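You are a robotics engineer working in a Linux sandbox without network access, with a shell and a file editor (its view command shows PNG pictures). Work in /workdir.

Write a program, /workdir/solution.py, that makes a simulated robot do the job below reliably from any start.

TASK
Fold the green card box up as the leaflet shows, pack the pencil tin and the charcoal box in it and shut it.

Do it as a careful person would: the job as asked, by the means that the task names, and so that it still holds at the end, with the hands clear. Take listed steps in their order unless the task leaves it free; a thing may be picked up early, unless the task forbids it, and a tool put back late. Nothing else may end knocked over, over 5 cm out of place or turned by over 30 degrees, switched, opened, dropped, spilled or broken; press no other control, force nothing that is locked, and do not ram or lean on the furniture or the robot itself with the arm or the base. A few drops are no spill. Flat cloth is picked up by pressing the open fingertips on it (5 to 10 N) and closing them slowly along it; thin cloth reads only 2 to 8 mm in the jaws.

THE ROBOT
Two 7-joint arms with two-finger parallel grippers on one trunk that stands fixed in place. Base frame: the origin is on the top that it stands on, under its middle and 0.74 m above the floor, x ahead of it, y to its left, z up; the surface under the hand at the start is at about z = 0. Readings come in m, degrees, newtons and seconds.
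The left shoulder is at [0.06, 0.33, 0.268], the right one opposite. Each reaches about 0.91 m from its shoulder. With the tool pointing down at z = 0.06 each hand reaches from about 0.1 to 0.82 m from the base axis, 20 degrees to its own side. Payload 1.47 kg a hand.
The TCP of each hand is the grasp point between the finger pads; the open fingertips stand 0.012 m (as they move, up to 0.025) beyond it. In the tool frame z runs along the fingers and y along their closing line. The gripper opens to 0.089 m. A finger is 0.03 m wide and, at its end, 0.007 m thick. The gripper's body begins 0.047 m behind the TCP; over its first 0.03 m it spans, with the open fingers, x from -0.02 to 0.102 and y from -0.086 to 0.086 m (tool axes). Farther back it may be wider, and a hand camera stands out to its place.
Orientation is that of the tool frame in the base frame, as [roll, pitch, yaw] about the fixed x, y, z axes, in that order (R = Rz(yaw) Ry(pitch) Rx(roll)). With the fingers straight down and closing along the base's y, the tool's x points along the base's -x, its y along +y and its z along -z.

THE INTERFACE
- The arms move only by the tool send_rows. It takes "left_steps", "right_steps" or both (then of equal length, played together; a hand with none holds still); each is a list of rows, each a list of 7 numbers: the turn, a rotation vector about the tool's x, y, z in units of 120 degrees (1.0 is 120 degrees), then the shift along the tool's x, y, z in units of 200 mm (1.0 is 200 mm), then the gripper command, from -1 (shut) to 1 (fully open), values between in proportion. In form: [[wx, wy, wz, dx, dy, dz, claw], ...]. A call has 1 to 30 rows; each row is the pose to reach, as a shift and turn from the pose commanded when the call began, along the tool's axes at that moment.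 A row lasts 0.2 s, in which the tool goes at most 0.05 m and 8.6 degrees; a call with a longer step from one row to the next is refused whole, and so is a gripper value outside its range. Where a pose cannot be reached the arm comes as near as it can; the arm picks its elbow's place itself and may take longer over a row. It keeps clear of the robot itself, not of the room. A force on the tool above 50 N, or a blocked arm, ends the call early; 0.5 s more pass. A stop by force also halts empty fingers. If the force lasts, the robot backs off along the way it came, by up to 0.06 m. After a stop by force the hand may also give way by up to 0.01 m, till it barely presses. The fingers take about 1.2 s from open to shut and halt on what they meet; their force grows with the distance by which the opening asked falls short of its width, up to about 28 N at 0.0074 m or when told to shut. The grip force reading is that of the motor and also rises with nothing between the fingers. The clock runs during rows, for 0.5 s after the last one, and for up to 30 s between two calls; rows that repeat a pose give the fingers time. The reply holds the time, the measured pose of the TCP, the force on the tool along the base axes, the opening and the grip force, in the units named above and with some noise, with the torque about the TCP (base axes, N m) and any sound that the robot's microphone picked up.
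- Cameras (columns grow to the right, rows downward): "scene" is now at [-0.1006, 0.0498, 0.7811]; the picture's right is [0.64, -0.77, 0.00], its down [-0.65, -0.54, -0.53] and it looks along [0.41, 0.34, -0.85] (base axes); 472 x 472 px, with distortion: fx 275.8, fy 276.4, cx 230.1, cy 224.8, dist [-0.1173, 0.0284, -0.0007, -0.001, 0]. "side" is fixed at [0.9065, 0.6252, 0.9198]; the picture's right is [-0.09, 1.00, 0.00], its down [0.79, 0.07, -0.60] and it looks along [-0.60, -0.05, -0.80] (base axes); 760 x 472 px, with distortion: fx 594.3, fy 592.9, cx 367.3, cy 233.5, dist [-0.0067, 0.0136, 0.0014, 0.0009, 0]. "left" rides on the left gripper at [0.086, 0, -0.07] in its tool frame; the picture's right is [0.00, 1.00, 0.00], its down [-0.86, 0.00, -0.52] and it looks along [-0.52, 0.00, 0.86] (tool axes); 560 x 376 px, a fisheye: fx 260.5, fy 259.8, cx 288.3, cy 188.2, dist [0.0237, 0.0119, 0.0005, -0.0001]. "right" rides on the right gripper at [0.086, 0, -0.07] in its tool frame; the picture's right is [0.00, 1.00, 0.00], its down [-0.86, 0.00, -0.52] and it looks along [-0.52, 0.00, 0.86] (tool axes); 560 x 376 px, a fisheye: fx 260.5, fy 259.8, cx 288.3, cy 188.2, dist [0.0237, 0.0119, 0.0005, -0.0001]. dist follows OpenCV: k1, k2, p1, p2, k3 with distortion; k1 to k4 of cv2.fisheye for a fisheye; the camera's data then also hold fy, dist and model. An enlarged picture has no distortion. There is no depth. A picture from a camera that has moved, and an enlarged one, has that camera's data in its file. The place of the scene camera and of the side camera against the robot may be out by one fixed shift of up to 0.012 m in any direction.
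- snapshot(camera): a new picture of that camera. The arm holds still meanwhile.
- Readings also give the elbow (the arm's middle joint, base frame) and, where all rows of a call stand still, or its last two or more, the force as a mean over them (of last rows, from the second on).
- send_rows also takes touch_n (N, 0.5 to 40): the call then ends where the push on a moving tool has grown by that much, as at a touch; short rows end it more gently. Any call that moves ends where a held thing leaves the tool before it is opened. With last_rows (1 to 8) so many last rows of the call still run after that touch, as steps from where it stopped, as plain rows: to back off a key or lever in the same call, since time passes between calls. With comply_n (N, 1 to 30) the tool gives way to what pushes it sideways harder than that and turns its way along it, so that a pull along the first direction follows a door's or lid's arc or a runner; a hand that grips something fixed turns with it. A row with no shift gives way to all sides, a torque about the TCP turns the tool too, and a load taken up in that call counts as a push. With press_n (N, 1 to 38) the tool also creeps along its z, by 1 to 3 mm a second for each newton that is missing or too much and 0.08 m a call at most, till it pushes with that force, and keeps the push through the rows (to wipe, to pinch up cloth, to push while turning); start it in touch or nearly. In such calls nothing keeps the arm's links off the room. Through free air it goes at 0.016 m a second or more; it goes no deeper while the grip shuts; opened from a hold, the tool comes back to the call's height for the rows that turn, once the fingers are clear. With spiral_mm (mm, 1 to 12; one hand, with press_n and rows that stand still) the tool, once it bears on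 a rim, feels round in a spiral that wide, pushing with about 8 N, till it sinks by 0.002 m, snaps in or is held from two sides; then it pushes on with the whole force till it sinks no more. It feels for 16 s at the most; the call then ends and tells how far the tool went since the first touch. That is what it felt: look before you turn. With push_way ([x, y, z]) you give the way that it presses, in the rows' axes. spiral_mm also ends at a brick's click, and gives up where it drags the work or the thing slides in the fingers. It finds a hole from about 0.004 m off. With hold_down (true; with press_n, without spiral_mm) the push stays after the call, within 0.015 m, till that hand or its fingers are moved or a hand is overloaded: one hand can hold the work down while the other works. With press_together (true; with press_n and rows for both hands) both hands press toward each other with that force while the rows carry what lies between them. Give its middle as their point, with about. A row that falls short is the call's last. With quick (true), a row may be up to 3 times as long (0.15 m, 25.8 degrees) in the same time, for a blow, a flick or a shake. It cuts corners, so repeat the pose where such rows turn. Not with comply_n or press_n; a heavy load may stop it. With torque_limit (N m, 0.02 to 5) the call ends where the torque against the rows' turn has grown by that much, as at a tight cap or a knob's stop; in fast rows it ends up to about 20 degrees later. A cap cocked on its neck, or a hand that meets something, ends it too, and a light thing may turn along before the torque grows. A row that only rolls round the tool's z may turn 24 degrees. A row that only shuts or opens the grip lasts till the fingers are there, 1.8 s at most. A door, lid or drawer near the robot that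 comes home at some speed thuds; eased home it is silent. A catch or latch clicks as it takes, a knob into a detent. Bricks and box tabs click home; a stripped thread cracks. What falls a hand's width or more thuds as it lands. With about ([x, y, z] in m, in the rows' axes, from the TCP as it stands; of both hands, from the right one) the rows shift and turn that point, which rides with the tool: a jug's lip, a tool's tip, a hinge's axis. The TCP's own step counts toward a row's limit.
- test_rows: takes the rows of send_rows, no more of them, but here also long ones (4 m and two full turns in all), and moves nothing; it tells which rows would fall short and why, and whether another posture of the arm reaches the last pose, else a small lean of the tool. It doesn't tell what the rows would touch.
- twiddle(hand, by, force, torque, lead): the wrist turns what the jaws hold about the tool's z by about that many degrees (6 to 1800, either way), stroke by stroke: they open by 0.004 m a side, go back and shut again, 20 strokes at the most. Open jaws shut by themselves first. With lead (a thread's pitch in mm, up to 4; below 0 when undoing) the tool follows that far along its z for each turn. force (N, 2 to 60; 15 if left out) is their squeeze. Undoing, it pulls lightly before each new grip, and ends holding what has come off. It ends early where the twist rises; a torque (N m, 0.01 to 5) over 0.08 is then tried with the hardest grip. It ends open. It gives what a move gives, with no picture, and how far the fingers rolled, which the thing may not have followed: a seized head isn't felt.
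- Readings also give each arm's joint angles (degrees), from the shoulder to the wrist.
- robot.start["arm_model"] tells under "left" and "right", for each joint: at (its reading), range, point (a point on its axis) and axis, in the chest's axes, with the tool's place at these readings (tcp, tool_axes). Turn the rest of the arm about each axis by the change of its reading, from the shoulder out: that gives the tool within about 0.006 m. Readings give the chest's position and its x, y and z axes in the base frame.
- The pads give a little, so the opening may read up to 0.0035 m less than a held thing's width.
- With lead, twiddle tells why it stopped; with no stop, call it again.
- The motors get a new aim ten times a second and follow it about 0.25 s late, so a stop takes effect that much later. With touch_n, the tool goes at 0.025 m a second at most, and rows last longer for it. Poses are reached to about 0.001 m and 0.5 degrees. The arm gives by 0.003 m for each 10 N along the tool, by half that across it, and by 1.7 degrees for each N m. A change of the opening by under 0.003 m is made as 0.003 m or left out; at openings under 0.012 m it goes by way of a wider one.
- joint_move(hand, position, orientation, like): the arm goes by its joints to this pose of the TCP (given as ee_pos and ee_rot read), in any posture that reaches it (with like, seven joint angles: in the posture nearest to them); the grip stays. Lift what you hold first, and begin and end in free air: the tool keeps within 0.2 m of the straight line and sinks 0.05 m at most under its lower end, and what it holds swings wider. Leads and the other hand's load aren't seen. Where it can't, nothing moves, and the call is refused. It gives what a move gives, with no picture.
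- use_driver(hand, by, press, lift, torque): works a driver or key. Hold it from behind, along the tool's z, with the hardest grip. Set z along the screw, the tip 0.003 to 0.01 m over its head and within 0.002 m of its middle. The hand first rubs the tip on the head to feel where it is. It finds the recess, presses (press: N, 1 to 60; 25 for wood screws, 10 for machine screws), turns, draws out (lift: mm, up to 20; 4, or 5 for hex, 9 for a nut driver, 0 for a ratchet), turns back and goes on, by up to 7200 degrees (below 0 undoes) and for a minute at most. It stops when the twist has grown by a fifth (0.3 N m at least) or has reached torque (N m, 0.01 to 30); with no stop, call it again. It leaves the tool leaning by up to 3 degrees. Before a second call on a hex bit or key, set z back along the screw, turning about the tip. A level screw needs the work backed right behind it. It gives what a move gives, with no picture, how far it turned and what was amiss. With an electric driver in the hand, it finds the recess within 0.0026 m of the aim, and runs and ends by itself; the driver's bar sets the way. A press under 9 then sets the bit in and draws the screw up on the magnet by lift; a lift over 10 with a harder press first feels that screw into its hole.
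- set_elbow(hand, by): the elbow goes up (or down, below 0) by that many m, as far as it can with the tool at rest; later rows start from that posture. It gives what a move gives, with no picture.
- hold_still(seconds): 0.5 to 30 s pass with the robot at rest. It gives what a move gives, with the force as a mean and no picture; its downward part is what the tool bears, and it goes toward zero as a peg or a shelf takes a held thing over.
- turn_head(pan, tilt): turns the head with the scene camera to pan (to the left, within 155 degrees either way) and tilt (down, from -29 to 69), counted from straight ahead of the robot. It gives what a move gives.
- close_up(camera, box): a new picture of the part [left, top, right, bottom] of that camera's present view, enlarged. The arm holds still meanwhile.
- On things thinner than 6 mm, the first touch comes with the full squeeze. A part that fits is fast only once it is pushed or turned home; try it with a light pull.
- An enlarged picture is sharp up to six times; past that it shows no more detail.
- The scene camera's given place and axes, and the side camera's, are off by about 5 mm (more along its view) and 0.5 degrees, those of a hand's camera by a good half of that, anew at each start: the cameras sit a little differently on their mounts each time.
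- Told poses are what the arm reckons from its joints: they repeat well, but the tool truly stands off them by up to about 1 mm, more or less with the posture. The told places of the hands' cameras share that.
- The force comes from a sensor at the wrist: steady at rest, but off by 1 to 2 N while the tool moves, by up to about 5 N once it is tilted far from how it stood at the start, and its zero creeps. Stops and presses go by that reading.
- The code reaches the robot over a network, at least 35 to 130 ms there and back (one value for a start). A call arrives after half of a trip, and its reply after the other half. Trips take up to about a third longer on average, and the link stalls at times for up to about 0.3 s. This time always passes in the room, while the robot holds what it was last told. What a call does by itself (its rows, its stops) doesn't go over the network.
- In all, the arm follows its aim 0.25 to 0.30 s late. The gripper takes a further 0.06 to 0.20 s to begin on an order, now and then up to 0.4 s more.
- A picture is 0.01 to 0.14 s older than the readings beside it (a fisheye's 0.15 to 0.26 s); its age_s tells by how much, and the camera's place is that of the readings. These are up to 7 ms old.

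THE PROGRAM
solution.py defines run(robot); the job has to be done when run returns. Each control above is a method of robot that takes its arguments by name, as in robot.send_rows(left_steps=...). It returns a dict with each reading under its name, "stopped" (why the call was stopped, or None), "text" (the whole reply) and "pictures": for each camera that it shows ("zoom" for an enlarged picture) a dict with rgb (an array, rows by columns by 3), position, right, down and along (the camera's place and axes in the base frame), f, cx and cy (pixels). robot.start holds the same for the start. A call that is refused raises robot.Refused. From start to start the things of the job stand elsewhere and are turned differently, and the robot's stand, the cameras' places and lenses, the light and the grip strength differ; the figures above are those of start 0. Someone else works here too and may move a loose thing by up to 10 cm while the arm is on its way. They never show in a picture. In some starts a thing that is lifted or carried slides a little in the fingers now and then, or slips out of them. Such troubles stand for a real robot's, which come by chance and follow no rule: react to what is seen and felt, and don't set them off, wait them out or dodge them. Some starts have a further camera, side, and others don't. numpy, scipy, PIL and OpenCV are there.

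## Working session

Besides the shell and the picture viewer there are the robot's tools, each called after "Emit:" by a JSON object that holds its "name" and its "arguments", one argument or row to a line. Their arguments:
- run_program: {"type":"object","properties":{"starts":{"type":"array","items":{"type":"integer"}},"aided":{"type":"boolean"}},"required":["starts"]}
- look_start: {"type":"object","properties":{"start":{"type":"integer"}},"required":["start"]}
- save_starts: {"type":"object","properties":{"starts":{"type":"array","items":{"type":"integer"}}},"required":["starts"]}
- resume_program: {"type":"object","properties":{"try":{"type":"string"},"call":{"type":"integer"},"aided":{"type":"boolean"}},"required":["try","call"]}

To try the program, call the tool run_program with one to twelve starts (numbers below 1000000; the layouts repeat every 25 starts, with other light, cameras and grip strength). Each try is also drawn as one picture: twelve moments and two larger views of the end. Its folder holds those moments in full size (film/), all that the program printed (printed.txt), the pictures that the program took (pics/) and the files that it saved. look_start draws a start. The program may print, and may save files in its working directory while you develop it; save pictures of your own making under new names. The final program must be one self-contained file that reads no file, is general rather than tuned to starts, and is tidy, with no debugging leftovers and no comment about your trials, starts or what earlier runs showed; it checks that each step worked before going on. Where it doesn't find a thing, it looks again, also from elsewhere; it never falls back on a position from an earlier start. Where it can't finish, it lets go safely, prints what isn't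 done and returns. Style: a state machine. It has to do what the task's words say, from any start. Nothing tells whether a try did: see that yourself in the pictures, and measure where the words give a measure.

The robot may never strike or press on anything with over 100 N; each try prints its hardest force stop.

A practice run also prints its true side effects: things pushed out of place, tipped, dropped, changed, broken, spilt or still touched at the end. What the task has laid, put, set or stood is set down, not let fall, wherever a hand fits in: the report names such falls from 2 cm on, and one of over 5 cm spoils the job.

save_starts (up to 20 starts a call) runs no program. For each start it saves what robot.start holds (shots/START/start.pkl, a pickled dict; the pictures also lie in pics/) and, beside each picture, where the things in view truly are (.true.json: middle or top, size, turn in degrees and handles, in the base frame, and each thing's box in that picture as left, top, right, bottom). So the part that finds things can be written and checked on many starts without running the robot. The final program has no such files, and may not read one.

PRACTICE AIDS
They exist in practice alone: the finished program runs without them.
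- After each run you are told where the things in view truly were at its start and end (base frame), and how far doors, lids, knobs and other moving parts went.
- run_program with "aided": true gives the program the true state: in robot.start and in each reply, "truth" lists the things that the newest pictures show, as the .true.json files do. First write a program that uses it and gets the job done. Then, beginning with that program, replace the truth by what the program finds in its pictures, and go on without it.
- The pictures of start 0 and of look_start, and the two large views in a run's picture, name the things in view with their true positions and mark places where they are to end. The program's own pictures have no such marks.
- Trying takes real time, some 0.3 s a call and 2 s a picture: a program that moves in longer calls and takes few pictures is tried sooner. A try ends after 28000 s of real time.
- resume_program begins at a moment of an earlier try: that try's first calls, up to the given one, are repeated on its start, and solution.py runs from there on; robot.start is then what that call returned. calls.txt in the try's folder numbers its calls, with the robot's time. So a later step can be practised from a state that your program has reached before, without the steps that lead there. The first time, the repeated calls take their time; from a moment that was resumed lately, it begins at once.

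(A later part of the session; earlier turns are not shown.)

Emit:
{"name": "run_program", "arguments": {
  "starts": [254,279,230,255,200,206,208,211,212,215,217,219],
  "aided": true
}}

```text
start 254: the program ran to its end; ended at 81 s after 53 calls; force stops 1, the hardest at 50 N; side effects: none; picture: runs/091_start254/film.png
truly, at the start (base frame, m): green card box middle [0.012, -0.157, 0.002], turned -167.0 degrees; pencil tin middle [0.162, 0.143, 0.009], turned 80.0 degrees; green card box inside top [0.013, -0.159, 0.003], turned -167.0 degrees; charcoal box middle [0.026, -0.557, 0.009], turned 13.0 degrees; green card box leaflet middle [0.395, -0.135, 0.133], turned -83.0 degrees
truly, at the end (base frame, m): green card box middle [0.012, -0.157, 0.002], turned -167.0 degrees; pencil tin middle [0.162, 0.143, 0.009], turned 80.0 degrees; green card box inside top [0.013, -0.159, 0.003], turned -167.0 degrees; charcoal box middle [0.026, -0.557, 0.009], turned 13.0 degrees; green card box leaflet middle [0.587, -0.114, 0.133], turned -85.0 degrees
truly, parts that move: green card box left side turns from 90 (shut) to 0 (open) degrees: 0 at the start, 0 to 0 on the way, 0 at the end; green card box left front ear turns from 90 (shut) to 0 (open) degrees: -0 at the start, -0 to -0 on the way, -0 at the end; green card box left back ear turns from 90 (shut) to 0 (open) degrees: 0 at the start, 0 to 0 on the way, 0 at the end; green card box left lid wing turns from 90 (shut) to 0 (open) degrees: 0 at the start, 0 to 0 on the way, 0 at the end; green card box front wall turns from 90 (shut) to 0 (open) degrees: -0 at the start, -0 to -0 on the way, -0 at the end; green card box back wall turns from 90 (shut) to 0 (open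) degrees: -0 at the start, -0 to -0 on the way, -0 at the end; green card box wall top turns from 90 (shut) to 0 (open) degrees: -0 at the start, -0 to -0 on the way, -0 at the end; green card box inner wall turns from 90 (shut) to 0 (open) degrees: -0 at the start, -0 to -0 on the way, -0 at the end
/workdir/dev.py:54: RuntimeWarning: Mean of empty slice.
  print(f"  {N[0]} trk {''.join((s.hand or 's')[0] for s in shots)} {st(fit.state)} n={fit.found.sum()} f={fit.found.mean():.2f} sd={fit.spreads[:2].max()*1000:.1f},{fit.spreads[2]:.2f}",*[f"{ab(w)}={fit.state[CREASE[w]]:.0f}~{fit.spreads[CREASE[w]]:.1f}{tuple(map(int,fit.count(w)))}" for w in (sol.sets_of(worked)[0][:2] if worked else [])],f"{time.process_time()-t:.0f}s")
  ret = ret.dtype.type(ret / rcount)
# TROUBLE at 43 in shift_leaflet: the left arm was stopped: stopped in row 1 (left hand): the arm was blocked (hand on s
# TROUBLE at 47 in shift_leaflet: the left arm was stopped: stopped in row 1 (left hand): the arm was blocked (hand on s
# TROUBLE at 51 in shift_leaflet: the left arm was stopped: stopped in row 1 (left hand): the arm was blocked (hand on s
# END missing ['right side', 'left side', 'right back ear', 'left back ear', 'right front ear', 'left front ear', 'front

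start 279: the program ran to its end; ended at 1600 s after 852 calls; force stops 0; side effects: none; picture: runs/091_start279/film.png
truly, at the start (base frame, m): green card box middle [0.012, -0.157, 0.002], turned -167.0 degrees; pencil tin middle [0.162, 0.143, 0.009], turned 80.0 degrees; green card box inside top [0.013, -0.159, 0.003], turned -167.0 degrees; charcoal box middle [0.026, -0.557, 0.009], turned 13.0 degrees; green card box leaflet middle [0.395, -0.135, 0.133], turned -83.0 degrees; green card box lid flap middle [0.079, -0.453, 0.002], turned to 0.0 degrees (shut 90.0, open 0.0); green card box left side middle [0.121, -0.133, 0.002], turned to 0.0 degrees (shut 90.0, open 0.0); green card box left back ear middle [0.144, -0.236, 0.002], turned to 0.0 degrees (shut 90.0, open 0.0); green card box left front ear middle [0.097, -0.028, 0.002], turned to -0.0 degrees (shut 90.0, open 0.0)
truly, at the end (base frame, m): green card box middle [0.339, 0.232, 0.002], turned -164.0 degrees; pencil tin middle [0.327, 0.255, 0.012], turned 17.0 degrees; green card box inside top [0.339, 0.23, 0.003], turned -164.0 degrees; charcoal box middle [0.346, 0.194, 0.012], turned 16.0 degrees; green card box leaflet middle [0.393, -0.133, 0.133], turned -83.0 degrees; green card box right back ear middle [0.304, 0.14, 0.026], turned to 89.6 degrees (shut 90.0, open 0.0); green card box back wall middle [0.361, 0.153, 0.026], turned to 89.6 degrees (shut 90.0, open 0.0); green card box left back ear middle [0.416, 0.174, 0.025], turned to 92.3 degrees (shut 90.0, open 0.0)
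truly, parts that move: green card box lid flap turns from 90 (shut) to 0 (open) degrees: 0 at the start, 0 to 110.4 on the way, 87.2 at the end; green card box left side turns from 90 (shut) to 0 (open) degrees: 0 at the start, 0 to 157.5 on the way, 91.4 at the end; green card box left back ear turns from 90 (shut) to 0 (open) degrees: 0 at the start, -67.4 to 159.1 on the way, 92.3 at the end; green card box left front ear turns from 90 (shut) to 0 (open) degrees: -0 at the start, -67.5 to 157 on the way, 89.6 at the end; green card box left lid wing turns from 90 (shut) to 0 (open) degrees: 0 at the start, 0 to 156.3 on the way, 92.7 at the end; green card box back wall turns from 90 (shut) to 0 (open) degrees: -0 at the start, -1.7 to 90.6 on the way, 89.6 at the end; green card box front wall turns from 90 (shut) to 0 (open) degrees: -0 at the start, -0.1 to 90.9 on the way, 89.4 at the end; green card box wall top turns from 90 (shut) to 0 (open) degrees: -0 at the start, -0.1 to 97.4 on the way, 86.4 at the end
# TROUBLE at 456 in crease: the left arm finds no clear way
# TROUBLE at 699 in pack: the fingers came down on the charcoal box
# TROUBLE at 720 in pack: the charcoal box has been moved
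# END missing [] t=1600 calls=852 wall=2342 cpu=368 leaflet (-7,449,0.0)

start 230: the program ran to its end; ended at 2278 s after 1109 calls; force stops 0; side effects: none; picture: runs/091_start230/film.png
truly, at the start (base frame, m): green card box middle [0.016, 0.558, 0.002], turned -177.0 degrees; pencil tin middle [0.021, 0.814, 0.009], turned 29.0 degrees; green card box inside top [0.016, 0.556, 0.003], turned -177.0 degrees; charcoal box middle [0.08, 0.156, 0.009], turned -84.0 degrees; green card box inner wall middle [0.007, 0.719, 0.002], turned to 0.0 degrees (shut 90.0, open 0.0); green card box wall top middle [0.008, 0.691, 0.002], turned to -0.0 degrees (shut 90.0, open 0.0); green card box left front ear middle [0.121, 0.671, 0.002], turned to -0.0 degrees (shut 90.0, open 0.0); green card box front wall middle [0.01, 0.664, 0.002], turned to -0.0 degrees (shut 90.0, open 0.0); green card box left side middle [0.127, 0.564, 0.002], turned to 0.0 degrees (shut 90.0, open 0.0); green card box right front ear middle [-0.101, 0.659, 0.002], turned to -0.0 degrees (shut 90.0, open 0.0); green card box right side middle [-0.095, 0.551, 0.002], turned to 0.0 degrees (shut 90.0, open 0.0); green card box left back ear middle [0.133, 0.458, 0.002], turned to 0.0 degrees (shut 90.0, open 0.0); green card box back wall middle [0.022, 0.451, 0.002], turned to -0.0 degrees (shut 90.0, open 0.0); green card box leaflet middle [0.363, 0.364, 0.133], turned -80.0 degrees; green card box right back ear middle [-0.089, 0.446, 0.002], turned to 0.0 degrees (shut 90.0, open 0.0)
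truly, at the end (base frame, m): green card box middle [0.344, -0.127, 0.002], turned -175.0 degrees; pencil tin middle [0.342, -0.106, 0.012], turned -175.0 degrees; green card box inside top [0.344, -0.129, 0.003], turned -175.0 degrees; charcoal box middle [0.345, -0.17, 0.012], turned 6.0 degrees; green card box lid middle [0.344, -0.133, 0.047], turned to 92.7 degrees (shut 90.0, open 0.0); green card box back wall middle [0.351, -0.209, 0.026], turned to 89.8 degrees (shut 90.0, open 0.0); green card box right back ear middle [0.291, -0.211, 0.026], turned to 89.6 degrees (shut 90.0, open 0.0); green card box left back ear middle [0.409, -0.2, 0.025], turned to 91.2 degrees (shut 90.0, open 0.0); green card box right lid wing middle [0.263, -0.137, 0.028], turned to 92.1 degrees (shut 90.0, open 0.0); green card box left lid wing middle [0.425, -0.123, 0.028], turned to 91.3 degrees (shut 90.0, open 0.0); green card box wall top middle [0.337, -0.049, 0.051], turned to 83.6 degrees (shut 90.0, open 0.0); green card box right side middle [0.257, -0.135, 0.026], turned to 89.5 degrees (shut 90.0, open 0.0); green card box left side middle [0.429, -0.12, 0.026], turned to 91.2 degrees (shut 90.0, open 0.0); green card box inner wall middle [0.338, -0.053, 0.027], turned to 95.5 degrees (shut 90.0, open 0.0); green card box lid flap middle [0.338, -0.057, 0.024], turned to 87.5 degrees (shut 90.0, open 0.0); green card box front wall middle [0.337, -0.046, 0.026], turned to 89.5 degrees (shut 90.0, open 0.0)
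truly, parts that move: green card box inner wall turns from 90 (shut) to 0 (open) degrees: 0 at the start, 0 to 109.2 on the way, 95.5 at the end; green card box wall top turns from 90 (shut) to 0 (open) degrees: -0 at the start, -0.1 to 97.5 on the way, 83.6 at the end; green card box left front ear turns from 90 (shut) to 0 (open) degrees: -0 at the start, -68.1 to 157.7 on the way, 89.6 at the end; green card box front wall turns from 90 (shut) to 0 (open) degrees: -0 at the start, -0.1 to 91 on the way, 89.5 at the end; green card box left side turns from 90 (shut) to 0 (open) degrees: 0 at the start, 0 to 157.5 on the way, 91.2 at the end; green card box right front ear turns from 90 (shut) to 0 (open) degrees: -0 at the start, -27.9 to 157.3 on the way, 89.6 at the end; green card box right side turns from 90 (shut) to 0 (open) degrees: 0 at the start, 0 to 146.7 on the way, 89.5 at the end; green card box left back ear turns from 90 (shut) to 0 (open) degrees: 0 at the start, -68 to 158.1 on the way, 91.2 at the end
# TROUBLE at 465 in choose: no hand finds a place to look from
# TROUBLE at 877 in crease: the left arm falls short
# TROUBLE at 977 in pack: the left arm was stopped: stopped in row 8 (left hand): the held thing left the tool; the comm
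# END missing [] t=2278 calls=1109 wall=4164 cpu=766 leaflet (40,-13,5.0)

start 255: the program ran to its end; ended at 2542 s after 1228 calls; force stops 0; side effects: none; picture: runs/091_start255/film.png
truly, at the start (base frame, m): green card box middle [0.016, 0.558, 0.002], turned -177.0 degrees; pencil tin middle [0.021, 0.814, 0.009], turned 29.0 degrees; green card box inside top [0.016, 0.556, 0.003], turned -177.0 degrees; charcoal box middle [0.08, 0.156, 0.009], turned -84.0 degrees; green card box inner wall middle [0.007, 0.719, 0.002], turned to 0.0 degrees (shut 90.0, open 0.0); green card box wall top middle [0.009, 0.691, 0.002], turned to -0.0 degrees (shut 90.0, open 0.0); green card box left front ear middle [0.121, 0.671, 0.002], turned to -0.0 degrees (shut 90.0, open 0.0); green card box front wall middle [0.01, 0.664, 0.002], turned to -0.0 degrees (shut 90.0, open 0.0); green card box left side middle [0.127, 0.564, 0.002], turned to 0.0 degrees (shut 90.0, open 0.0); green card box right front ear middle [-0.101, 0.659, 0.002], turned to -0.0 degrees (shut 90.0, open 0.0); green card box right side middle [-0.095, 0.551, 0.002], turned to 0.0 degrees (shut 90.0, open 0.0); green card box left back ear middle [0.133, 0.458, 0.002], turned to 0.0 degrees (shut 90.0, open 0.0); green card box back wall middle [0.022, 0.451, 0.002], turned to -0.0 degrees (shut 90.0, open 0.0); green card box right back ear middle [-0.089, 0.446, 0.002], turned to 0.0 degrees (shut 90.0, open 0.0); green card box leaflet middle [0.363, 0.364, 0.133], turned -80.0 degrees; green card box lid middle [0.028, 0.351, 0.002], turned to 0.0 degrees (shut 90.0, open 0.0)
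truly, at the end (base frame, m): green card box middle [0.254, -0.161, 0.002], turned 90.0 degrees; pencil tin middle [0.278, -0.158, 0.012], turned -90.0 degrees; green card box inside top [0.252, -0.161, 0.003], turned 90.0 degrees; charcoal box middle [0.213, -0.159, 0.012], turned 90.0 degrees; green card box wall top middle [0.332, -0.162, 0.051], turned to 85.6 degrees (shut 90.0, open 0.0); green card box lid middle [0.247, -0.161, 0.047], turned to 94.5 degrees (shut 90.0, open 0.0); green card box front wall middle [0.336, -0.162, 0.026], turned to 89.4 degrees (shut 90.0, open 0.0); green card box inner wall middle [0.329, -0.162, 0.027], turned to 93.5 degrees (shut 90.0, open 0.0); green card box lid flap middle [0.324, -0.162, 0.024], turned to 85.3 degrees (shut 90.0, open 0.0); green card box left front ear middle [0.332, -0.219, 0.025], turned to 89.6 degrees (shut 90.0, open 0.0); green card box right front ear middle [0.333, -0.105, 0.026], turned to 89.6 degrees (shut 90.0, open 0.0); green card box back wall middle [0.171, -0.161, 0.026], turned to 87.9 degrees (shut 90.0, open 0.0); green card box right back ear middle [0.176, -0.102, 0.026], turned to 89.4 degrees (shut 90.0, open 0.0); green card box left back ear middle [0.176, -0.219, 0.025], turned to 92.5 degrees (shut 90.0, open 0.0); green card box right lid wing middle [0.25, -0.081, 0.028], turned to 93.7 degrees (shut 90.0, open 0.0); green card box left lid wing middle [0.249, -0.243, 0.028], turned to 90.8 degrees (shut 90.0, open 0.0)
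truly, parts that move: green card box inner wall turns from 90 (shut) to 0 (open) degrees: 0 at the start, 0 to 109 on the way, 93.5 at the end; green card box wall top turns from 90 (shut) to 0 (open) degrees: -0 at the start, -0.1 to 98.2 on the way, 85.6 at the end; green card box left front ear turns from 90 (shut) to 0 (open) degrees: -0 at the start, -67.2 to 155.6 on the way, 89.6 at the end; green card box front wall turns from 90 (shut) to 0 (open) degrees: -0 at the start, -0.1 to 90.9 on the way, 89.4 at the end; green card box left side turns from 90 (shut) to 0 (open) degrees: 0 at the start, 0 to 157.5 on the way, 91.4 at the end; green card box right front ear turns from 90 (shut) to 0 (open) degrees: -0 at the start, -42.4 to 159.4 on the way, 89.6 at the end; green card box right side turns from 90 (shut) to 0 (open) degrees: 0 at the start, 0 to 150.1 on the way, 89.6 at the end; green card box left back ear turns from 90 (shut) to 0 (open) degrees: 0 at the start, -67.2 to 160 on the way, 92.5 at the end
# TROUBLE at 849 in crease: the left arm finds no clear way
# TROUBLE at 929 in crease: the left arm finds no clear way
# TROUBLE at 956 in crease: the left arm finds no clear way
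# END missing [] t=2542 calls=1228 wall=4526 cpu=940 leaflet (9,2,2.0)

start 200: the program ran to its end; ended at 1119 s after 670 calls; force stops 0; side effects: none; picture: runs/091_start200/film.png
truly, at the start (base frame, m): green card box middle [0.383, 0.464, 0.002], turned 139.0 degrees; pencil tin middle [0.565, 0.709, 0.009], turned -103.0 degrees; green card box inside top [0.381, 0.463, 0.003], turned 139.0 degrees; charcoal box middle [0.085, 0.18, 0.009], turned 90.0 degrees; green card box right side middle [0.299, 0.537, 0.002], turned to 0.0 degrees (shut 90.0, open 0.0); green card box right front ear middle [0.37, 0.618, 0.002], turned to -0.0 degrees (shut 90.0, open 0.0); green card box front wall middle [0.453, 0.544, 0.002], turned to -0.0 degrees (shut 90.0, open 0.0); green card box wall top middle [0.471, 0.565, 0.002], turned to -0.0 degrees (shut 90.0, open 0.0); green card box leaflet middle [0.55, 0.288, 0.133], turned -133.0 degrees; green card box inner wall middle [0.489, 0.585, 0.002], turned to 0.0 degrees (shut 90.0, open 0.0); green card box right back ear middle [0.229, 0.458, 0.002], turned to 0.0 degrees (shut 90.0, open 0.0); green card box back wall middle [0.312, 0.384, 0.002], turned to -0.0 degrees (shut 90.0, open 0.0); green card box left side middle [0.466, 0.39, 0.002], turned to 0.0 degrees (shut 90.0, open 0.0); green card box left front ear middle [0.537, 0.471, 0.002], turned to -0.0 degrees (shut 90.0, open 0.0); green card box left lid wing middle [0.319, 0.239, 0.002], turned to 0.0 degrees (shut 90.0, open 0.0); green card box left back ear middle [0.396, 0.311, 0.002], turned to 0.0 degrees (shut 90.0, open 0.0)
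truly, at the end (base frame, m): green card box middle [0.345, 0.517, 0.002], turned 156.0 degrees; pencil tin middle [0.357, 0.539, 0.012], turned -24.0 degrees; green card box inside top [0.345, 0.516, 0.003], turned 156.0 degrees; charcoal box middle [0.324, 0.483, 0.012], turned 156.0 degrees; green card box wall top middle [0.378, 0.589, 0.051], turned to 82.0 degrees (shut 90.0, open 0.0); green card box front wall middle [0.379, 0.592, 0.026], turned to 89.5 degrees (shut 90.0, open 0.0); green card box lid middle [0.343, 0.512, 0.047], turned to 94.2 degrees (shut 90.0, open 0.0); green card box inner wall middle [0.376, 0.586, 0.027], turned to 97.0 degrees (shut 90.0, open 0.0); green card box lid flap middle [0.374, 0.582, 0.024], turned to 85.7 degrees (shut 90.0, open 0.0); green card box left front ear middle [0.43, 0.565, 0.026], turned to 89.6 degrees (shut 90.0, open 0.0); green card box right front ear middle [0.325, 0.613, 0.026], turned to 89.6 degrees (shut 90.0, open 0.0); green card box back wall middle [0.312, 0.442, 0.026], turned to 88.3 degrees (shut 90.0, open 0.0); green card box left back ear middle [0.367, 0.422, 0.026], turned to 89.5 degrees (shut 90.0, open 0.0); green card box right back ear middle [0.26, 0.471, 0.026], turned to 90.7 degrees (shut 90.0, open 0.0); green card box left lid wing middle [0.418, 0.48, 0.028], turned to 93.0 degrees (shut 90.0, open 0.0); green card box right lid wing middle [0.269, 0.547, 0.028], turned to 90.9 degrees (shut 90.0, open 0.0)
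truly, parts that move: green card box right side turns from 90 (shut) to 0 (open) degrees: 0 at the start, 0 to 146.9 on the way, 88.9 at the end; green card box right front ear turns from 90 (shut) to 0 (open) degrees: -0 at the start, -28.3 to 159.8 on the way, 89.6 at the end; green card box front wall turns from 90 (shut) to 0 (open) degrees: -0 at the start, -0.1 to 90.6 on the way, 89.5 at the end; green card box wall top turns from 90 (shut) to 0 (open) degrees: -0 at the start, -0 to 97.7 on the way, 82 at the end; green card box inner wall turns from 90 (shut) to 0 (open) degrees: 0 at the start, 0 to 109.2 on the way, 97 at the end; green card box right back ear turns from 90 (shut) to 0 (open) degrees: 0 at the start, -28.2 to 157.8 on the way, 90.7 at the end; green card box back wall turns from 90 (shut) to 0 (open) degrees: -0 at the start, -1.9 to 90.6 on the way, 88.3 at the end; green card box left side turns from 90 (shut) to 0 (open) degrees: 0 at the start, 0 to 146.5 on the way, 89.6 at the end
# TROUBLE at 601 in pack: the left arm was stopped: stopped in row 3 (left hand): the held thing left the tool; the comm
# END missing [] t=1119 calls=670 wall=1467 cpu=96 leaflet (0,0,0.0)

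start 206: the program ran to its end; ended at 1413 s after 642 calls; force stops 0; side effects: none; picture: runs/091_start206/film.png
truly, at the start (base frame, m): green card box middle [0.297, 0.447, 0.002], turned 127.0 degrees; pencil tin middle [0.553, 0.568, 0.009], turned -126.0 degrees; green card box inside top [0.295, 0.446, 0.003], turned 127.0 degrees; charcoal box middle [0.081, 0.094, 0.009], turned -56.0 degrees; green card box leaflet middle [0.447, 0.12, 0.133], turned -143.0 degrees; green card box left back ear middle [0.279, 0.294, 0.002], turned to 0.0 degrees (shut 90.0, open 0.0); green card box left lid wing middle [0.19, 0.239, 0.002], turned to 0.0 degrees (shut 90.0, open 0.0); green card box left side middle [0.364, 0.358, 0.002], turned to 0.0 degrees (shut 90.0, open 0.0); green card box right side middle [0.23, 0.535, 0.002], turned to 0.0 degrees (shut 90.0, open 0.0); green card box right back ear middle [0.145, 0.471, 0.002], turned to 0.0 degrees (shut 90.0, open 0.0); green card box right front ear middle [0.315, 0.6, 0.002], turned to -0.0 degrees (shut 90.0, open 0.0)
truly, at the end (base frame, m): green card box middle [0.4, 0.461, 0.002], turned 153.0 degrees; pencil tin middle [0.413, 0.481, 0.012], turned -27.0 degrees; green card box inside top [0.399, 0.459, 0.003], turned 153.0 degrees; charcoal box middle [0.383, 0.426, 0.012], turned -27.0 degrees; green card box wall top middle [0.436, 0.531, 0.051], turned to 81.8 degrees (shut 90.0, open 0.0); green card box lid middle [0.397, 0.455, 0.047], turned to 94.1 degrees (shut 90.0, open 0.0); green card box front wall middle [0.437, 0.534, 0.026], turned to 89.5 degrees (shut 90.0, open 0.0); green card box inner wall middle [0.434, 0.527, 0.027], turned to 97.3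 degrees (shut 90.0, open 0.0); green card box lid flap middle [0.432, 0.524, 0.024], turned to 85.8 degrees (shut 90.0, open 0.0); green card box left front ear middle [0.487, 0.505, 0.026], turned to 89.6 degrees (shut 90.0, open 0.0); green card box right front ear middle [0.384, 0.557, 0.026], turned to 89.6 degrees (shut 90.0, open 0.0); green card box back wall middle [0.362, 0.388, 0.026], turned to 88.2 degrees (shut 90.0, open 0.0); green card box left back ear middle [0.418, 0.365, 0.026], turned to 92.5 degrees (shut 90.0, open 0.0); green card box right back ear middle [0.312, 0.418, 0.026], turned to 90.3 degrees (shut 90.0, open 0.0); green card box left lid wing middle [0.47, 0.42, 0.028], turned to 93.3 degrees (shut 90.0, open 0.0); green card box right lid wing middle [0.326, 0.494, 0.028], turned to 92.2 degrees (shut 90.0, open 0.0)
truly, parts that move: green card box left back ear turns from 90 (shut) to 0 (open) degrees: 0 at the start, -25.2 to 160.5 on the way, 92.5 at the end; green card box left lid wing turns from 90 (shut) to 0 (open) degrees: 0 at the start, 0 to 157.2 on the way, 93.3 at the end; green card box left side turns from 90 (shut) to 0 (open) degrees: 0 at the start, 0 to 145.2 on the way, 88.9 at the end; green card box right side turns from 90 (shut) to 0 (open) degrees: 0 at the start, 0 to 146.8 on the way, 89 at the end; green card box right back ear turns from 90 (shut) to 0 (open) degrees: 0 at the start, -27.9 to 155.9 on the way, 90.3 at the end; green card box right front ear turns from 90 (shut) to 0 (open) degrees: -0 at the start, -27.9 to 155.3 on the way, 89.6 at the end; green card box front wall turns from 90 (shut) to 0 (open) degrees: -0 at the start, -0.1 to 90.6 on the way, 89.5 at the end; green card box wall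 top turns from 90 (shut) to 0 (open) degrees: -0 at the start, -0 to 98 on the way, 81.8 at the end
# TROUBLE at 525 in pack: the left arm finds no clear way
# TROUBLE at 536 in pack: the left arm finds no clear way
# TROUBLE at 547 in pack: the left arm finds no clear way
# END missing [] t=1413 calls=642 wall=2424 cpu=662 leaflet (0,0,0.0)

start 208: the program ran to its end; ended at 1016 s after 593 calls; force stops 0; side effects: none; picture: runs/091_start208/film.png
truly, at the start (base frame, m): green card box middle [0.249, 0.457, 0.002], turned 113.0 degrees; pencil tin middle [0.496, 0.642, 0.009], turned 113.0 degrees; green card box inside top [0.248, 0.456, 0.003], turned 113.0 degrees; charcoal box middle [0.016, 0.183, 0.009], turned -19.0 degrees; green card box leaflet middle [0.467, 0.089, 0.133], turned -123.0 degrees; green card box right back ear middle [0.109, 0.517, 0.002], turned to 0.0 degrees (shut 90.0, open 0.0); green card box right side middle [0.206, 0.559, 0.002], turned to -0.0 degrees (shut 90.0, open 0.0); green card box left side middle [0.293, 0.355, 0.002], turned to -0.0 degrees (shut 90.0, open 0.0); green card box left front ear middle [0.392, 0.397, 0.002], turned to -0.0 degrees (shut 90.0, open 0.0); green card box right lid wing middle [0.016, 0.467, 0.002], turned to 0.0 degrees (shut 90.0, open 0.0); green card box right front ear middle [0.305, 0.601, 0.002], turned to -0.0 degrees (shut 90.0, open 0.0); green card box left back ear middle [0.196, 0.313, 0.002], turned to 0.0 degrees (shut 90.0, open 0.0)
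truly, at the end (base frame, m): green card box middle [0.432, 0.461, 0.002], turned 145.0 degrees; pencil tin middle [0.448, 0.48, 0.012], turned -36.0 degrees; green card box inside top [0.431, 0.46, 0.003], turned 145.0 degrees; green card box wall top middle [0.477, 0.525, 0.051], turned to 82.6 degrees (shut 90.0, open 0.0); green card box lid middle [0.429, 0.456, 0.047], turned to 93.2 degrees (shut 90.0, open 0.0); green card box front wall middle [0.479, 0.528, 0.026], turned to 89.5 degrees (shut 90.0, open 0.0); green card box inner wall middle [0.475, 0.522, 0.027], turned to 96.5 degrees (shut 90.0, open 0.0); green card box lid flap middle [0.473, 0.519, 0.024], turned to 86.9 degrees (shut 90.0, open 0.0); green card box left front ear middle [0.524, 0.492, 0.026], turned to 89.6 degrees (shut 90.0, open 0.0); green card box right front ear middle [0.43, 0.558, 0.026], turned to 89.6 degrees (shut 90.0, open 0.0); green card box back wall middle [0.385, 0.394, 0.026], turned to 89.3 degrees (shut 90.0, open 0.0); green card box left back ear middle [0.437, 0.364, 0.026], turned to 92.5 degrees (shut 90.0, open 0.0); green card box right back ear middle [0.339, 0.431, 0.026], turned to 89.5 degrees (shut 90.0, open 0.0); green card box left lid wing middle [0.497, 0.412, 0.028], turned to 93.1 degrees (shut 90.0, open 0.0); green card box right lid wing middle [0.363, 0.505, 0.028], turned to 90.3 degrees (shut 90.0, open 0.0); green card box left side middle [0.503, 0.411, 0.026], turned to 89.6 degrees (shut 90.0, open 0.0)
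truly, parts that move: green card box right back ear turns from 90 (shut) to 0 (open) degrees: 0 at the start, -37.4 to 157.9 on the way, 89.5 at the end; green card box right side turns from 90 (shut) to 0 (open) degrees: -0 at the start, -0 to 149 on the way, 89.4 at the end; green card box left side turns from 90 (shut) to 0 (open) degrees: -0 at the start, -0 to 146.7 on the way, 89.6 at the end; green card box left front ear turns from 90 (shut) to 0 (open) degrees: -0 at the start, -27.9 to 158.2 on the way, 89.6 at the end; green card box right lid wing turns from 90 (shut) to 0 (open) degrees: 0 at the start, 0 to 152.2 on the way, 90.3 at the end; green card box right front ear turns from 90 (shut) to 0 (open) degrees: -0 at the start, -37.5 to 156.3 on the way, 89.6 at the end; green card box left back ear turns from 90 (shut) to 0 (open) degrees: 0 at the start, -27.9 to 157.3 on the way, 92.5 at the end; green card box front wall turns from 90 (shut) to 0 (open) degrees: -0 at the start, -0.1 to 90.6 on the way, 89.5 at the end
# TROUBLE at 89 in clear: the left arm was stopped: stopped in row 9 (left hand): the held thing left the tool; the comm
# END missing [] t=1016 calls=593 wall=1294 cpu=84 leaflet (0,0,0.0)

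start 211: the program ran to its end; ended at 1398 s after 779 calls; force stops 0; side effects: none; picture: runs/091_start211/film.png
truly, at the start (base frame, m): green card box middle [0.315, 0.425, 0.002], turned 108.0 degrees; pencil tin middle [0.578, 0.695, 0.009], turned -28.0 degrees; green card box inside top [0.314, 0.424, 0.003], turned 108.0 degrees; charcoal box middle [0.13, 0.132, 0.009], turned 160.0 degrees; green card box leaflet middle [0.614, 0.291, 0.133], turned -138.0 degrees; green card box right front ear middle [0.382, 0.564, 0.002], turned to -0.0 degrees (shut 90.0, open 0.0); green card box right side middle [0.28, 0.53, 0.002], turned to 0.0 degrees (shut 90.0, open 0.0); green card box front wall middle [0.416, 0.458, 0.002], turned to -0.0 degrees (shut 90.0, open 0.0); green card box wall top middle [0.443, 0.467, 0.002], turned to -0.0 degrees (shut 90.0, open 0.0); green card box inner wall middle [0.469, 0.476, 0.002], turned to 0.0 degrees (shut 90.0, open 0.0); green card box right back ear middle [0.18, 0.497, 0.002], turned to 0.0 degrees (shut 90.0, open 0.0); green card box left front ear middle [0.452, 0.353, 0.002], turned to -0.0 degrees (shut 90.0, open 0.0); green card box back wall middle [0.214, 0.391, 0.002], turned to -0.0 degrees (shut 90.0, open 0.0); green card box left side middle [0.35, 0.319, 0.002], turned to 0.0 degrees (shut 90.0, open 0.0); green card box left back ear middle [0.25, 0.286, 0.002], turned to 0.0 degrees (shut 90.0, open 0.0); green card box right lid wing middle [0.084, 0.454, 0.002], turned to 0.0 degrees (shut 90.0, open 0.0)
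truly, at the end (base frame, m): green card box middle [0.421, 0.488, 0.002], turned 150.0 degrees; pencil tin middle [0.437, 0.508, 0.012], turned -31.0 degrees; green card box inside top [0.42, 0.486, 0.003], turned 150.0 degrees; charcoal box middle [0.401, 0.454, 0.012], turned 149.0 degrees; green card box wall top middle [0.461, 0.555, 0.051], turned to 82.0 degrees (shut 90.0, open 0.0); green card box front wall middle [0.463, 0.558, 0.026], turned to 89.5 degrees (shut 90.0, open 0.0); green card box lid middle [0.418, 0.482, 0.048], turned to 94.3 degrees (shut 90.0, open 0.0); green card box inner wall middle [0.459, 0.552, 0.027], turned to 97.1 degrees (shut 90.0, open 0.0); green card box lid flap middle [0.457, 0.548, 0.025], turned to 85.6 degrees (shut 90.0, open 0.0); green card box right front ear middle [0.411, 0.584, 0.026], turned to 89.6 degrees (shut 90.0, open 0.0); green card box left front ear middle [0.51, 0.526, 0.026], turned to 89.6 degrees (shut 90.0, open 0.0); green card box back wall middle [0.379, 0.417, 0.026], turned to 87.9 degrees (shut 90.0, open 0.0); green card box left back ear middle [0.433, 0.391, 0.026], turned to 90.9 degrees (shut 90.0, open 0.0); green card box right back ear middle [0.331, 0.451, 0.026], turned to 92.3 degrees (shut 90.0, open 0.0); green card box left lid wing middle [0.489, 0.443, 0.029], turned to 92.0 degrees (shut 90.0, open 0.0); green card box right lid wing middle [0.348, 0.525, 0.029], turned to 90.6 degrees (shut 90.0, open 0.0)
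truly, parts that move: green card box right front ear turns from 90 (shut) to 0 (open) degrees: -0 at the start, -27.9 to 158.6 on the way, 89.6 at the end; green card box right side turns from 90 (shut) to 0 (open) degrees: 0 at the start, 0 to 146.7 on the way, 89 at the end; green card box front wall turns from 90 (shut) to 0 (open) degrees: -0 at the start, -0 to 90.6 on the way, 89.5 at the end; green card box wall top turns from 90 (shut) to 0 (open) degrees: -0 at the start, -0 to 98.2 on the way, 82 at the end; green card box inner wall turns from 90 (shut) to 0 (open) degrees: 0 at the start, 0 to 109.5 on the way, 97.1 at the end; green card box right back ear turns from 90 (shut) to 0 (open) degrees: 0 at the start, -27.9 to 158.8 on the way, 92.3 at the end; green card box left front ear turns from 90 (shut) to 0 (open) degrees: -0 at the start, -27.9 to 158.2 on the way, 89.6 at the end; green card box back wall turns from 90 (shut) to 0 (open) degrees: -0 at the start, -0.2 to 90.7 on the way, 87.9 at the end
# TROUBLE at 657 in pack: something has been moved
# TROUBLE at 686 in pack: something has been moved
# TROUBLE at 712 in pack: the left arm was stopped: stopped in row 16 (left hand): the held thing left the tool; the com
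# END missing [] t=1398 calls=779 wall=1905 cpu=151 leaflet (0,0,0.0)

start 212: the simulator could not run this start; take another

start 215: the program ran to its end; ended at 1095 s after 645 calls; force stops 0; side effects: none; picture: runs/091_start215/film.png
truly, at the start (base frame, m): green card box middle [0.27, 0.418, 0.002], turned 163.0 degrees; pencil tin middle [0.513, 0.617, 0.009], turned -93.0 degrees; green card box inside top [0.27, 0.416, 0.003], turned 163.0 degrees; charcoal box middle [-0.001, 0.129, 0.009], turned -111.0 degrees; green card box leaflet middle [0.457, 0.069, 0.133], turned -144.0 degrees; green card box left lid wing middle [0.305, 0.187, 0.002], turned to 0.0 degrees (shut 90.0, open 0.0); green card box lid flap middle [0.181, 0.128, 0.002], turned to 0.0 degrees (shut 90.0, open 0.0); green card box left back ear middle [0.345, 0.284, 0.002], turned to 0.0 degrees (shut 90.0, open 0.0); green card box lid middle [0.209, 0.22, 0.002], turned to 0.0 degrees (shut 90.0, open 0.0); green card box back wall middle [0.239, 0.316, 0.002], turned to -0.0 degrees (shut 90.0, open 0.0); green card box left side middle [0.377, 0.385, 0.002], turned to 0.0 degrees (shut 90.0, open 0.0); green card box right front ear middle [0.196, 0.553, 0.002], turned to -0.0 degrees (shut 90.0, open 0.0); green card box right lid wing middle [0.112, 0.247, 0.002], turned to 0.0 degrees (shut 90.0, open 0.0); green card box right back ear middle [0.133, 0.35, 0.002], turned to 0.0 degrees (shut 90.0, open 0.0)
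truly, at the end (base frame, m): green card box middle [0.387, 0.501, 0.002], turned 160.0 degrees; pencil tin middle [0.398, 0.524, 0.012], turned -21.0 degrees; green card box inside top [0.387, 0.5, 0.003], turned 160.0 degrees; charcoal box middle [0.378, 0.463, 0.012], turned -20.0 degrees; green card box wall top middle [0.414, 0.575, 0.051], turned to 82.6 degrees (shut 90.0, open 0.0); green card box front wall middle [0.415, 0.578, 0.026], turned to 89.5 degrees (shut 90.0, open 0.0); green card box lid middle [0.385, 0.495, 0.047], turned to 94.6 degrees (shut 90.0, open 0.0); green card box inner wall middle [0.413, 0.571, 0.027], turned to 96.5 degrees (shut 90.0, open 0.0); green card box lid flap middle [0.411, 0.567, 0.024], turned to 85.2 degrees (shut 90.0, open 0.0); green card box right front ear middle [0.36, 0.595, 0.026], turned to 89.6 degrees (shut 90.0, open 0.0); green card box left front ear middle [0.468, 0.555, 0.026], turned to 89.6 degrees (shut 90.0, open 0.0); green card box back wall middle [0.359, 0.424, 0.026], turned to 87.9 degrees (shut 90.0, open 0.0); green card box right back ear middle [0.305, 0.449, 0.026], turned to 92.1 degrees (shut 90.0, open 0.0); green card box left back ear middle [0.416, 0.408, 0.026], turned to 90.5 degrees (shut 90.0, open 0.0); green card box right lid wing middle [0.309, 0.525, 0.028], turned to 91.8 degrees (shut 90.0, open 0.0); green card box left lid wing middle [0.462, 0.469, 0.028], turned to 92.9 degrees (shut 90.0, open 0.0)
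truly, parts that move: green card box left lid wing turns from 90 (shut) to 0 (open) degrees: 0 at the start, 0 to 156.6 on the way, 92.9 at the end; green card box lid flap turns from 90 (shut) to 0 (open) degrees: 0 at the start, 0 to 114.9 on the way, 85.2 at the end; green card box left back ear turns from 90 (shut) to 0 (open) degrees: 0 at the start, -27.6 to 157.4 on the way, 90.5 at the end; green card box lid turns from 90 (shut) to 0 (open) degrees: 0 at the start, -0.8 to 94.6 on the way, 94.6 at the end; green card box back wall turns from 90 (shut) to 0 (open) degrees: -0 at the start, -1.9 to 90.6 on the way, 87.9 at the end; green card box left side turns from 90 (shut) to 0 (open) degrees: 0 at the start, 0 to 146.1 on the way, 88.9 at the end; green card box right front ear turns from 90 (shut) to 0 (open) degrees: -0 at the start, -49.1 to 158.3 on the way, 89.6 at the end; green card box right lid wing turns from 90 (shut) to 0 (open) degrees: 0 at the start, 0 to 154.6 on the way, 91.8 at the end
# TROUBLE at 517 in pack: the charcoal box has been moved
# TROUBLE at 575 in pack: the left arm was stopped: stopped in row 4 (left hand): the held thing left the tool; the comm
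# END missing [] t=1095 calls=645 wall=1468 cpu=127 leaflet (0,0,0.0)

start 217: the simulator could not run this start; take another

start 219: the program ran to its end; ended at 1230 s after 694 calls; force stops 0; side effects: none; picture: runs/091_start219/film.png
truly, at the start (base frame, m): green card box middle [0.321, 0.373, 0.002], turned 150.0 degrees; pencil tin middle [0.555, 0.575, 0.009], turned 26.0 degrees; green card box inside top [0.32, 0.372, 0.003], turned 150.0 degrees; charcoal box middle [0.034, 0.102, 0.009], turned -26.0 degrees; green card box right side middle [0.224, 0.429, 0.002], turned to 0.0 degrees (shut 90.0, open 0.0); green card box right front ear middle [0.278, 0.522, 0.002], turned to -0.0 degrees (shut 90.0, open 0.0); green card box front wall middle [0.374, 0.466, 0.002], turned to -0.0 degrees (shut 90.0, open 0.0); green card box left lid wing middle [0.303, 0.141, 0.002], turned to 0.0 degrees (shut 90.0, open 0.0); green card box wall top middle [0.388, 0.49, 0.002], turned to -0.0 degrees (shut 90.0, open 0.0); green card box right back ear middle [0.172, 0.337, 0.002], turned to 0.0 degrees (shut 90.0, open 0.0); green card box back wall middle [0.268, 0.281, 0.002], turned to -0.0 degrees (shut 90.0, open 0.0); green card box inner wall middle [0.401, 0.514, 0.002], turned to 0.0 degrees (shut 90.0, open 0.0); green card box leaflet middle [0.58, 0.198, 0.133], turned -154.0 degrees; green card box left side middle [0.417, 0.318, 0.002], turned to 0.0 degrees (shut 90.0, open 0.0); green card box left back ear middle [0.364, 0.226, 0.002], turned to 0.0 degrees (shut 90.0, open 0.0); green card box left front ear middle [0.471, 0.411, 0.002], turned to -0.0 degrees (shut 90.0, open 0.0)
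truly, at the end (base frame, m): green card box middle [0.378, 0.503, 0.002], turned 151.0 degrees; pencil tin middle [0.391, 0.522, 0.012], turned 150.0 degrees; green card box inside top [0.377, 0.501, 0.003], turned 151.0 degrees; charcoal box middle [0.363, 0.464, 0.012], turned -30.0 degrees; green card box wall top middle [0.417, 0.571, 0.051], turned to 82.4 degrees (shut 90.0, open 0.0); green card box lid middle [0.375, 0.498, 0.047], turned to 93.9 degrees (shut 90.0, open 0.0); green card box front wall middle [0.418, 0.574, 0.026], turned to 89.5 degrees (shut 90.0, open 0.0); green card box inner wall middle [0.415, 0.568, 0.027], turned to 96.6 degrees (shut 90.0, open 0.0); green card box lid flap middle [0.413, 0.564, 0.024], turned to 86.0 degrees (shut 90.0, open 0.0); green card box left front ear middle [0.467, 0.543, 0.026], turned to 89.6 degrees (shut 90.0, open 0.0); green card box right front ear middle [0.367, 0.599, 0.026], turned to 89.6 degrees (shut 90.0, open 0.0); green card box back wall middle [0.338, 0.431, 0.026], turned to 88.5 degrees (shut 90.0, open 0.0); green card box left back ear middle [0.392, 0.407, 0.026], turned to 92.6 degrees (shut 90.0, open 0.0); green card box right back ear middle [0.288, 0.464, 0.026], turned to 90.2 degrees (shut 90.0, open 0.0); green card box left lid wing middle [0.447, 0.46, 0.028], turned to 92.3 degrees (shut 90.0, open 0.0); green card box right lid wing middle [0.305, 0.54, 0.028], turned to 91.3 degrees (shut 90.0, open 0.0)
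truly, parts that move: green card box right side turns from 90 (shut) to 0 (open) degrees: 0 at the start, 0 to 149.7 on the way, 89.2 at the end; green card box right front ear turns from 90 (shut) to 0 (open) degrees: -0 at the start, -40.4 to 157.3 on the way, 89.6 at the end; green card box front wall turns from 90 (shut) to 0 (open) degrees: -0 at the start, -0.1 to 90.6 on the way, 89.5 at the end; green card box left lid wing turns from 90 (shut) to 0 (open) degrees: 0 at the start, 0 to 155.6 on the way, 92.3 at the end; green card box wall top turns from 90 (shut) to 0 (open) degrees: -0 at the start, -0 to 97.7 on the way, 82.4 at the end; green card box right back ear turns from 90 (shut) to 0 (open) degrees: 0 at the start, -40.4 to 156.6 on the way, 90.2 at the end; green card box back wall turns from 90 (shut) to 0 (open) degrees: -0 at the start, -1.9 to 90.6 on the way, 88.5 at the end; green card box inner wall turns from 90 (shut) to 0 (open) degrees: 0 at the start, 0 to 109.3 on the way, 96.6 at the end
# TROUBLE at 141 in crease: the right arm falls short
# END missing [] t=1230 calls=694 wall=1605 cpu=112 leaflet (0,0,0.0)
```

```bash
cd /workdir; cut -c1-200 runs/091_start254/log.txt; grep -n "" runs/091_start254/calls.txt | sed -n 15,45p | cut -c1-260
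```

```text
  1 t=1 send survey:2216 
  2 t=2 send survey:2216 
  3 t=2 snap survey<survey:1502 
  4 t=2 snap survey<survey:1502 
  5 t=2 snap survey<survey:1502 
  5 trk lr (20,-155,-166.8) n=0 f=nan sd=7.1,2.12 1s
  6 t=10 send go<travel:992 l tip=[-251.7   -4.9  281.9] F=[-0.1  0.3  0.1] w=88.7 
  7 t=10 send go<travel:992 l tip=[-229.4   -6.9  277.7] F=[-0.1 -0.3  0. ] w=88.7 
  8 t=11 set_ go<travel:992 
  9 t=15 send go<travel:992 l tip=[-63.7  11.8 103.9] F=[0.  0.1 0.2] w=88.7 el=58 
  10 t=16 set_ go<travel:992 
  11 t=16 snap view<look_at_box:1493 
  11 trk lrl (14,-157,-167.1) n=157 f=0.83 sd=3.1,0.36 0s
  12 t=19 send go<travel:992 l tip=[-104.5  -64.5  256.6] F=[-0.5 -0.2 -0.2] w=88.7 el=76 
  13 t=20 set_ go<travel:992 
  14 t=20 snap view<look_at_box:1493 
  14 trk lrll (13,-158,-167.0) n=317 f=0.91 sd=0.8,0.31 0s
  14 ERR (-0,1,0.3) p(10,-1,2.5)
  14 item c (-168,-190,-7.5) ERR (-106,401,-20.5) z=9 tilt=0
  15 t=20 snap bare<place_aside:1562 
  16 t=32 send go<travel:992 l tip=[-244.1   45.2  284.6] F=[-0.2  0.   0.2] w=88.7 
  17 t=34 send go<travel:992 l tip=[-439.9  100.2  311.5] F=[-0.3  0.1  0.3] w=88.7 
  18 t=35 send go<travel:992 l tip=[-476.6  101.6  318.7] F=[ 0.4 -0.7  1.5] w=88.7 
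  19 t=38 send go<travel:992 l tip=[-626.1   57.1  167.7] F=[-0.  -0.1  0. ] w=88.7 
  20 t=39 hold go<travel:992 l tip=[-626.1   57.1  167.6] F=[-0.  -0.2  0.1] w=88.7 
  21 t=41 send go<travel:992 l tip=[-625.9   55.2  166. ] F=[-0.1  0.   0.2] w=88.7 
  22 t=41 snap view<bare:1493 
# 22 shift_leaflet (396,-134,-83.2) -> (645,-113,-83.2) true (395,-135,-83.0)
  23 t=46 send go<travel:992 l tip=[-519.9 -126.9  318.6] F=[0.  0.  0.1] w=70.1 
  24 t=47 send go<travel:992 l tip=[-462.4 -161.7  270.9] F=[-0.3 -0.4 -0.1] w=70.1 
  25 t=48 hold go<travel:992 l tip=[-462.6 -161.6  271. ] F=[-0.6 -0.3  0. ] w=70.1 
  26 t=49 send go<travel:992 l tip=[-460.9 -161.4  271.5] F=[-0.4 -0.1 -0.1] w=70.1 
  27 t=52 send slide_leaflet<shift_leaflet:2092 l tip=[-438.4 -107.   243.2] F=[-0.8 -0.3  0. ] w=70.1 
  28 t=56 send slide_leaflet<shift_leaflet:2094 l tip=[-437.1 -101.2  240.5] F=[-0.5 -0.4  0. ] w=3.1 
  29 t=60 send slide_leaflet<shift_leaflet:2095 l tip=[-635.4  -75.7  241.4] F=[-0.3  0.2  0. ] w=3.1  STOP row 22 (left hand): the arm was blocked (hand on something outside); the comman
  30 t=64 send slide_leaflet<shift_leaflet:2099 l tip=[-636.5  -80.2  243.7] F=[2.1 0.2 0.1] w=69.8 
  31 t=65 send slide_leaflet<shift_leaflet:2100 l tip=[-619.6  -86.7  246.1] F=[-0.6 -0.3  0.1] w=70.1  STOP row 3 (left hand): the arm was blocked (hand on something outside); the command
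# TROUBLE at 31 in shift_leaflet: the left arm was stopped: stopped in row 3 (left hand): the arm was blocked (hand on something outside); the commanded pose is now the measured one
  32 t=66 send let_go<recover:2398 l tip=[-619.7  -86.5  245.8] F=[-0.6 -0.4  0. ] w=70.1 
  33 t=67 send let_go<recover:2398 r tip=[-342.9  416.3  327.1] F=[-0.2  0.  -0.1] w=88.7 el=69 
  34 t=67 snap look_at_box<recover:1598 
  34 trk l (13,-159,-167.1) n=147 f=0.95 sd=2.8,0.52 0s
  34 ERR (-1,2,0.2) p(10,-1,2.5) c(-106,401,-20.5)
# 34 shift_leaflet (591,-114,-84.5) -> (645,-113,-83.2) true (587,-114,-85.0)
  35 t=68 send go<travel:992 l tip=[-641.1 -117.5  263.5] F=[-0.7 -0.2  0.2] w=70.1  STOP row 2 (left hand): the force on the tool passed its limit at 50 N (the readings
# TROUBLE at 35 in shift_leaflet: the left arm was stopped: stopped in row 2 (left hand): the force on the tool passed its limit at 50 N (the readings are from after the stop); the commanded pose is n
  36 t=69 send let_go<recover:2398 l tip=[-641.5 -117.4  263.4] F=[-0.7 -0.3  0.2] w=70.1 
  37 t=70 send let_go<recover:2398 r tip=[-342.8  414.8  327.3] F=[-0.2  0.1 -0.1] w=88.7 el=69 
  38 t=70 snap look_at_box<recover:1598 
  38 trk l (15,-158,-167.3) n=144 f=0.92 sd=2.8,0.51 0s
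  38 ERR (-3,1,0.1) p(10,-1,2.5) c(-106,401,-20.5)
# 38 shift_leaflet (591,-114,-84.5) -> (645,-113,-83.2) true (587,-114,-85.0)
  39 t=71 send go<travel:992 l tip=[-639.  -118.9  263.5] F=[-0.7 -0.3 -0.1] w=70.1  STOP row 1 (left hand): the arm was blocked (hand on something outside); the command
# TROUBLE at 39 in shift_leaflet: the left arm was stopped: stopped in row 1 (left hand): the arm was blocked (hand on something outside); the commanded pose is now the measured one
  40 t=72 send let_go<recover:2398 l tip=[-639.  -118.9  263.4] F=[-0.7 -0.1 -0.1] w=70.1 
  41 t=73 send let_go<recover:2398 r tip=[-342.4  414.4  327.2] F=[-0.3  0.2 -0.2] w=88.7 el=69 
  42 t=73 snap look_at_box<recover:1598 
  42 trk l (15,-157,-167.4) n=146 f=0.92 sd=2.8,0.50 0s
  42 ERR (-3,1,-0.1) p(10,-1,2.5) c(-106,401,-20.5)
# 42 shift_leaflet (591,-114,-84.5) -> (645,-113,-83.2) true (587,-114,-85.0)
  43 t=74 send go<travel:992 l tip=[-636.6 -120.4  264.5] F=[-0.9 -0.2  0. ] w=70.1  STOP row 1 (left hand): the arm was blocked (hand on something outside); the command
# TROUBLE at 43 in shift_leaflet: the left arm was stopped: stopped in row 1 (left hand): the arm was blocked (hand on something outside); the commanded pose is now the measured one
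  44 t=75 send let_go<recover:2398 l tip=[-636.6 -120.4  264.5] F=[-0.8 -0.2  0. ] w=70.1 
  45 t=76 send let_go<recover:2398 r tip=[-343.1  414.3  327.2] F=[-0.2  0.3 -0.1] w=88.7 el=69 
  46 t=76 snap look_at_box<recover:1598 
  46 trk l (15,-157,-167.5) n=142 f=0.90 sd=2.7,0.49 0s
  46 ERR (-3,0,-0.2) p(10,-1,2.5) c(-106,401,-20.5)
# 46 shift_leaflet (591,-114,-84.5) -> (645,-113,-83.2) true (587,-114,-85.0)
  47 t=77 send go<travel:992 l tip=[-634.9 -122.1  264.9] F=[-0.8 -0.2  0.1] w=70.1  STOP row 1 (left hand): the arm was blocked (hand on something outside); the command
# TROUBLE at 47 in shift_leaflet: the left arm was stopped: stopped in row 1 (left hand): the arm was blocked (hand on something outside); the commanded pose is now the measured one
  48 t=78 send let_go<recover:2398 l tip=[-634.9 -122.1  264.9] F=[-0.7 -0.4  0. ] w=70.1 
  49 t=78 send let_go<recover:2398 r tip=[-343.9  413.9  327.2] F=[-0.4  0.2 -0.1] w=88.7 el=69 
  50 t=78 snap look_at_box<recover:1598 
  50 trk l (15,-157,-167.3) n=144 f=0.91 sd=2.7,0.49 0s
  50 ERR (-3,1,-0.0) p(10,-1,2.5) c(-106,401,-20.5)
# 50 shift_leaflet (591,-114,-84.5) -> (645,-113,-83.2) true (587,-114,-85.0)
  51 t=80 send go<travel:992 l tip=[-634.  -121.   265.5] F=[-0.8 -0.2 -0.1] w=70.1  STOP row 1 (left hand): the arm was blocked (hand on something outside); the command
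# TROUBLE at 51 in shift_leaflet: the left arm was stopped: stopped in row 1 (left hand): the arm was blocked (hand on something outside); the commanded pose is now the measured one
  52 t=80 send let_go<finish:2398 l tip=[-634.  -121.   265.5] F=[-0.8 -0.2 -0.1] w=70.1 
  53 t=81 send let_go<finish:2398 r tip=[-343.   414.7  327.2] F=[-0.1  0.1  0. ] w=88.7 el=69 
# END missing ['right side', 'left side', 'right back ear', 'left back ear', 'right front ear', 'left front ear', 'front wall', 'right wing', 'left wing', 'flap', 'back wall', 'pencil tin', 'charcoal 
15:15 29.3 s snapshot
16:16 32.4 s send_rows
17:17 34.3 s send_rows
18:18 35.1 s send_rows
19:19 38.0 s send_rows
20:20 39.0 s hold_still
21:21 41.0 s send_rows
22:22 41.0 s snapshot
23:23 45.6 s send_rows
24:24 46.8 s send_rows
25:25 47.8 s hold_still
26:26 49.0 s send_rows
27:27 52.2 s send_rows
28:28 55.6 s send_rows
29:29 60.3 s send_rows
30:30 63.5 s send_rows
31:31 65.3 s send_rows
32:32 66.1 s send_rows
33:33 66.9 s send_rows
34:34 67.0 s snapshot
35:35 68.4 s send_rows
36:36 69.2 s send_rows
37:37 70.0 s send_rows
38:38 70.0 s snapshot
39:39 71.2 s send_rows
40:40 72.0 s send_rows
41:41 72.8 s send_rows
42:42 72.8 s snapshot
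43:43 74.0 s send_rows
44:44 74.8 s send_rows
45:45 75.6 s send_rows
```

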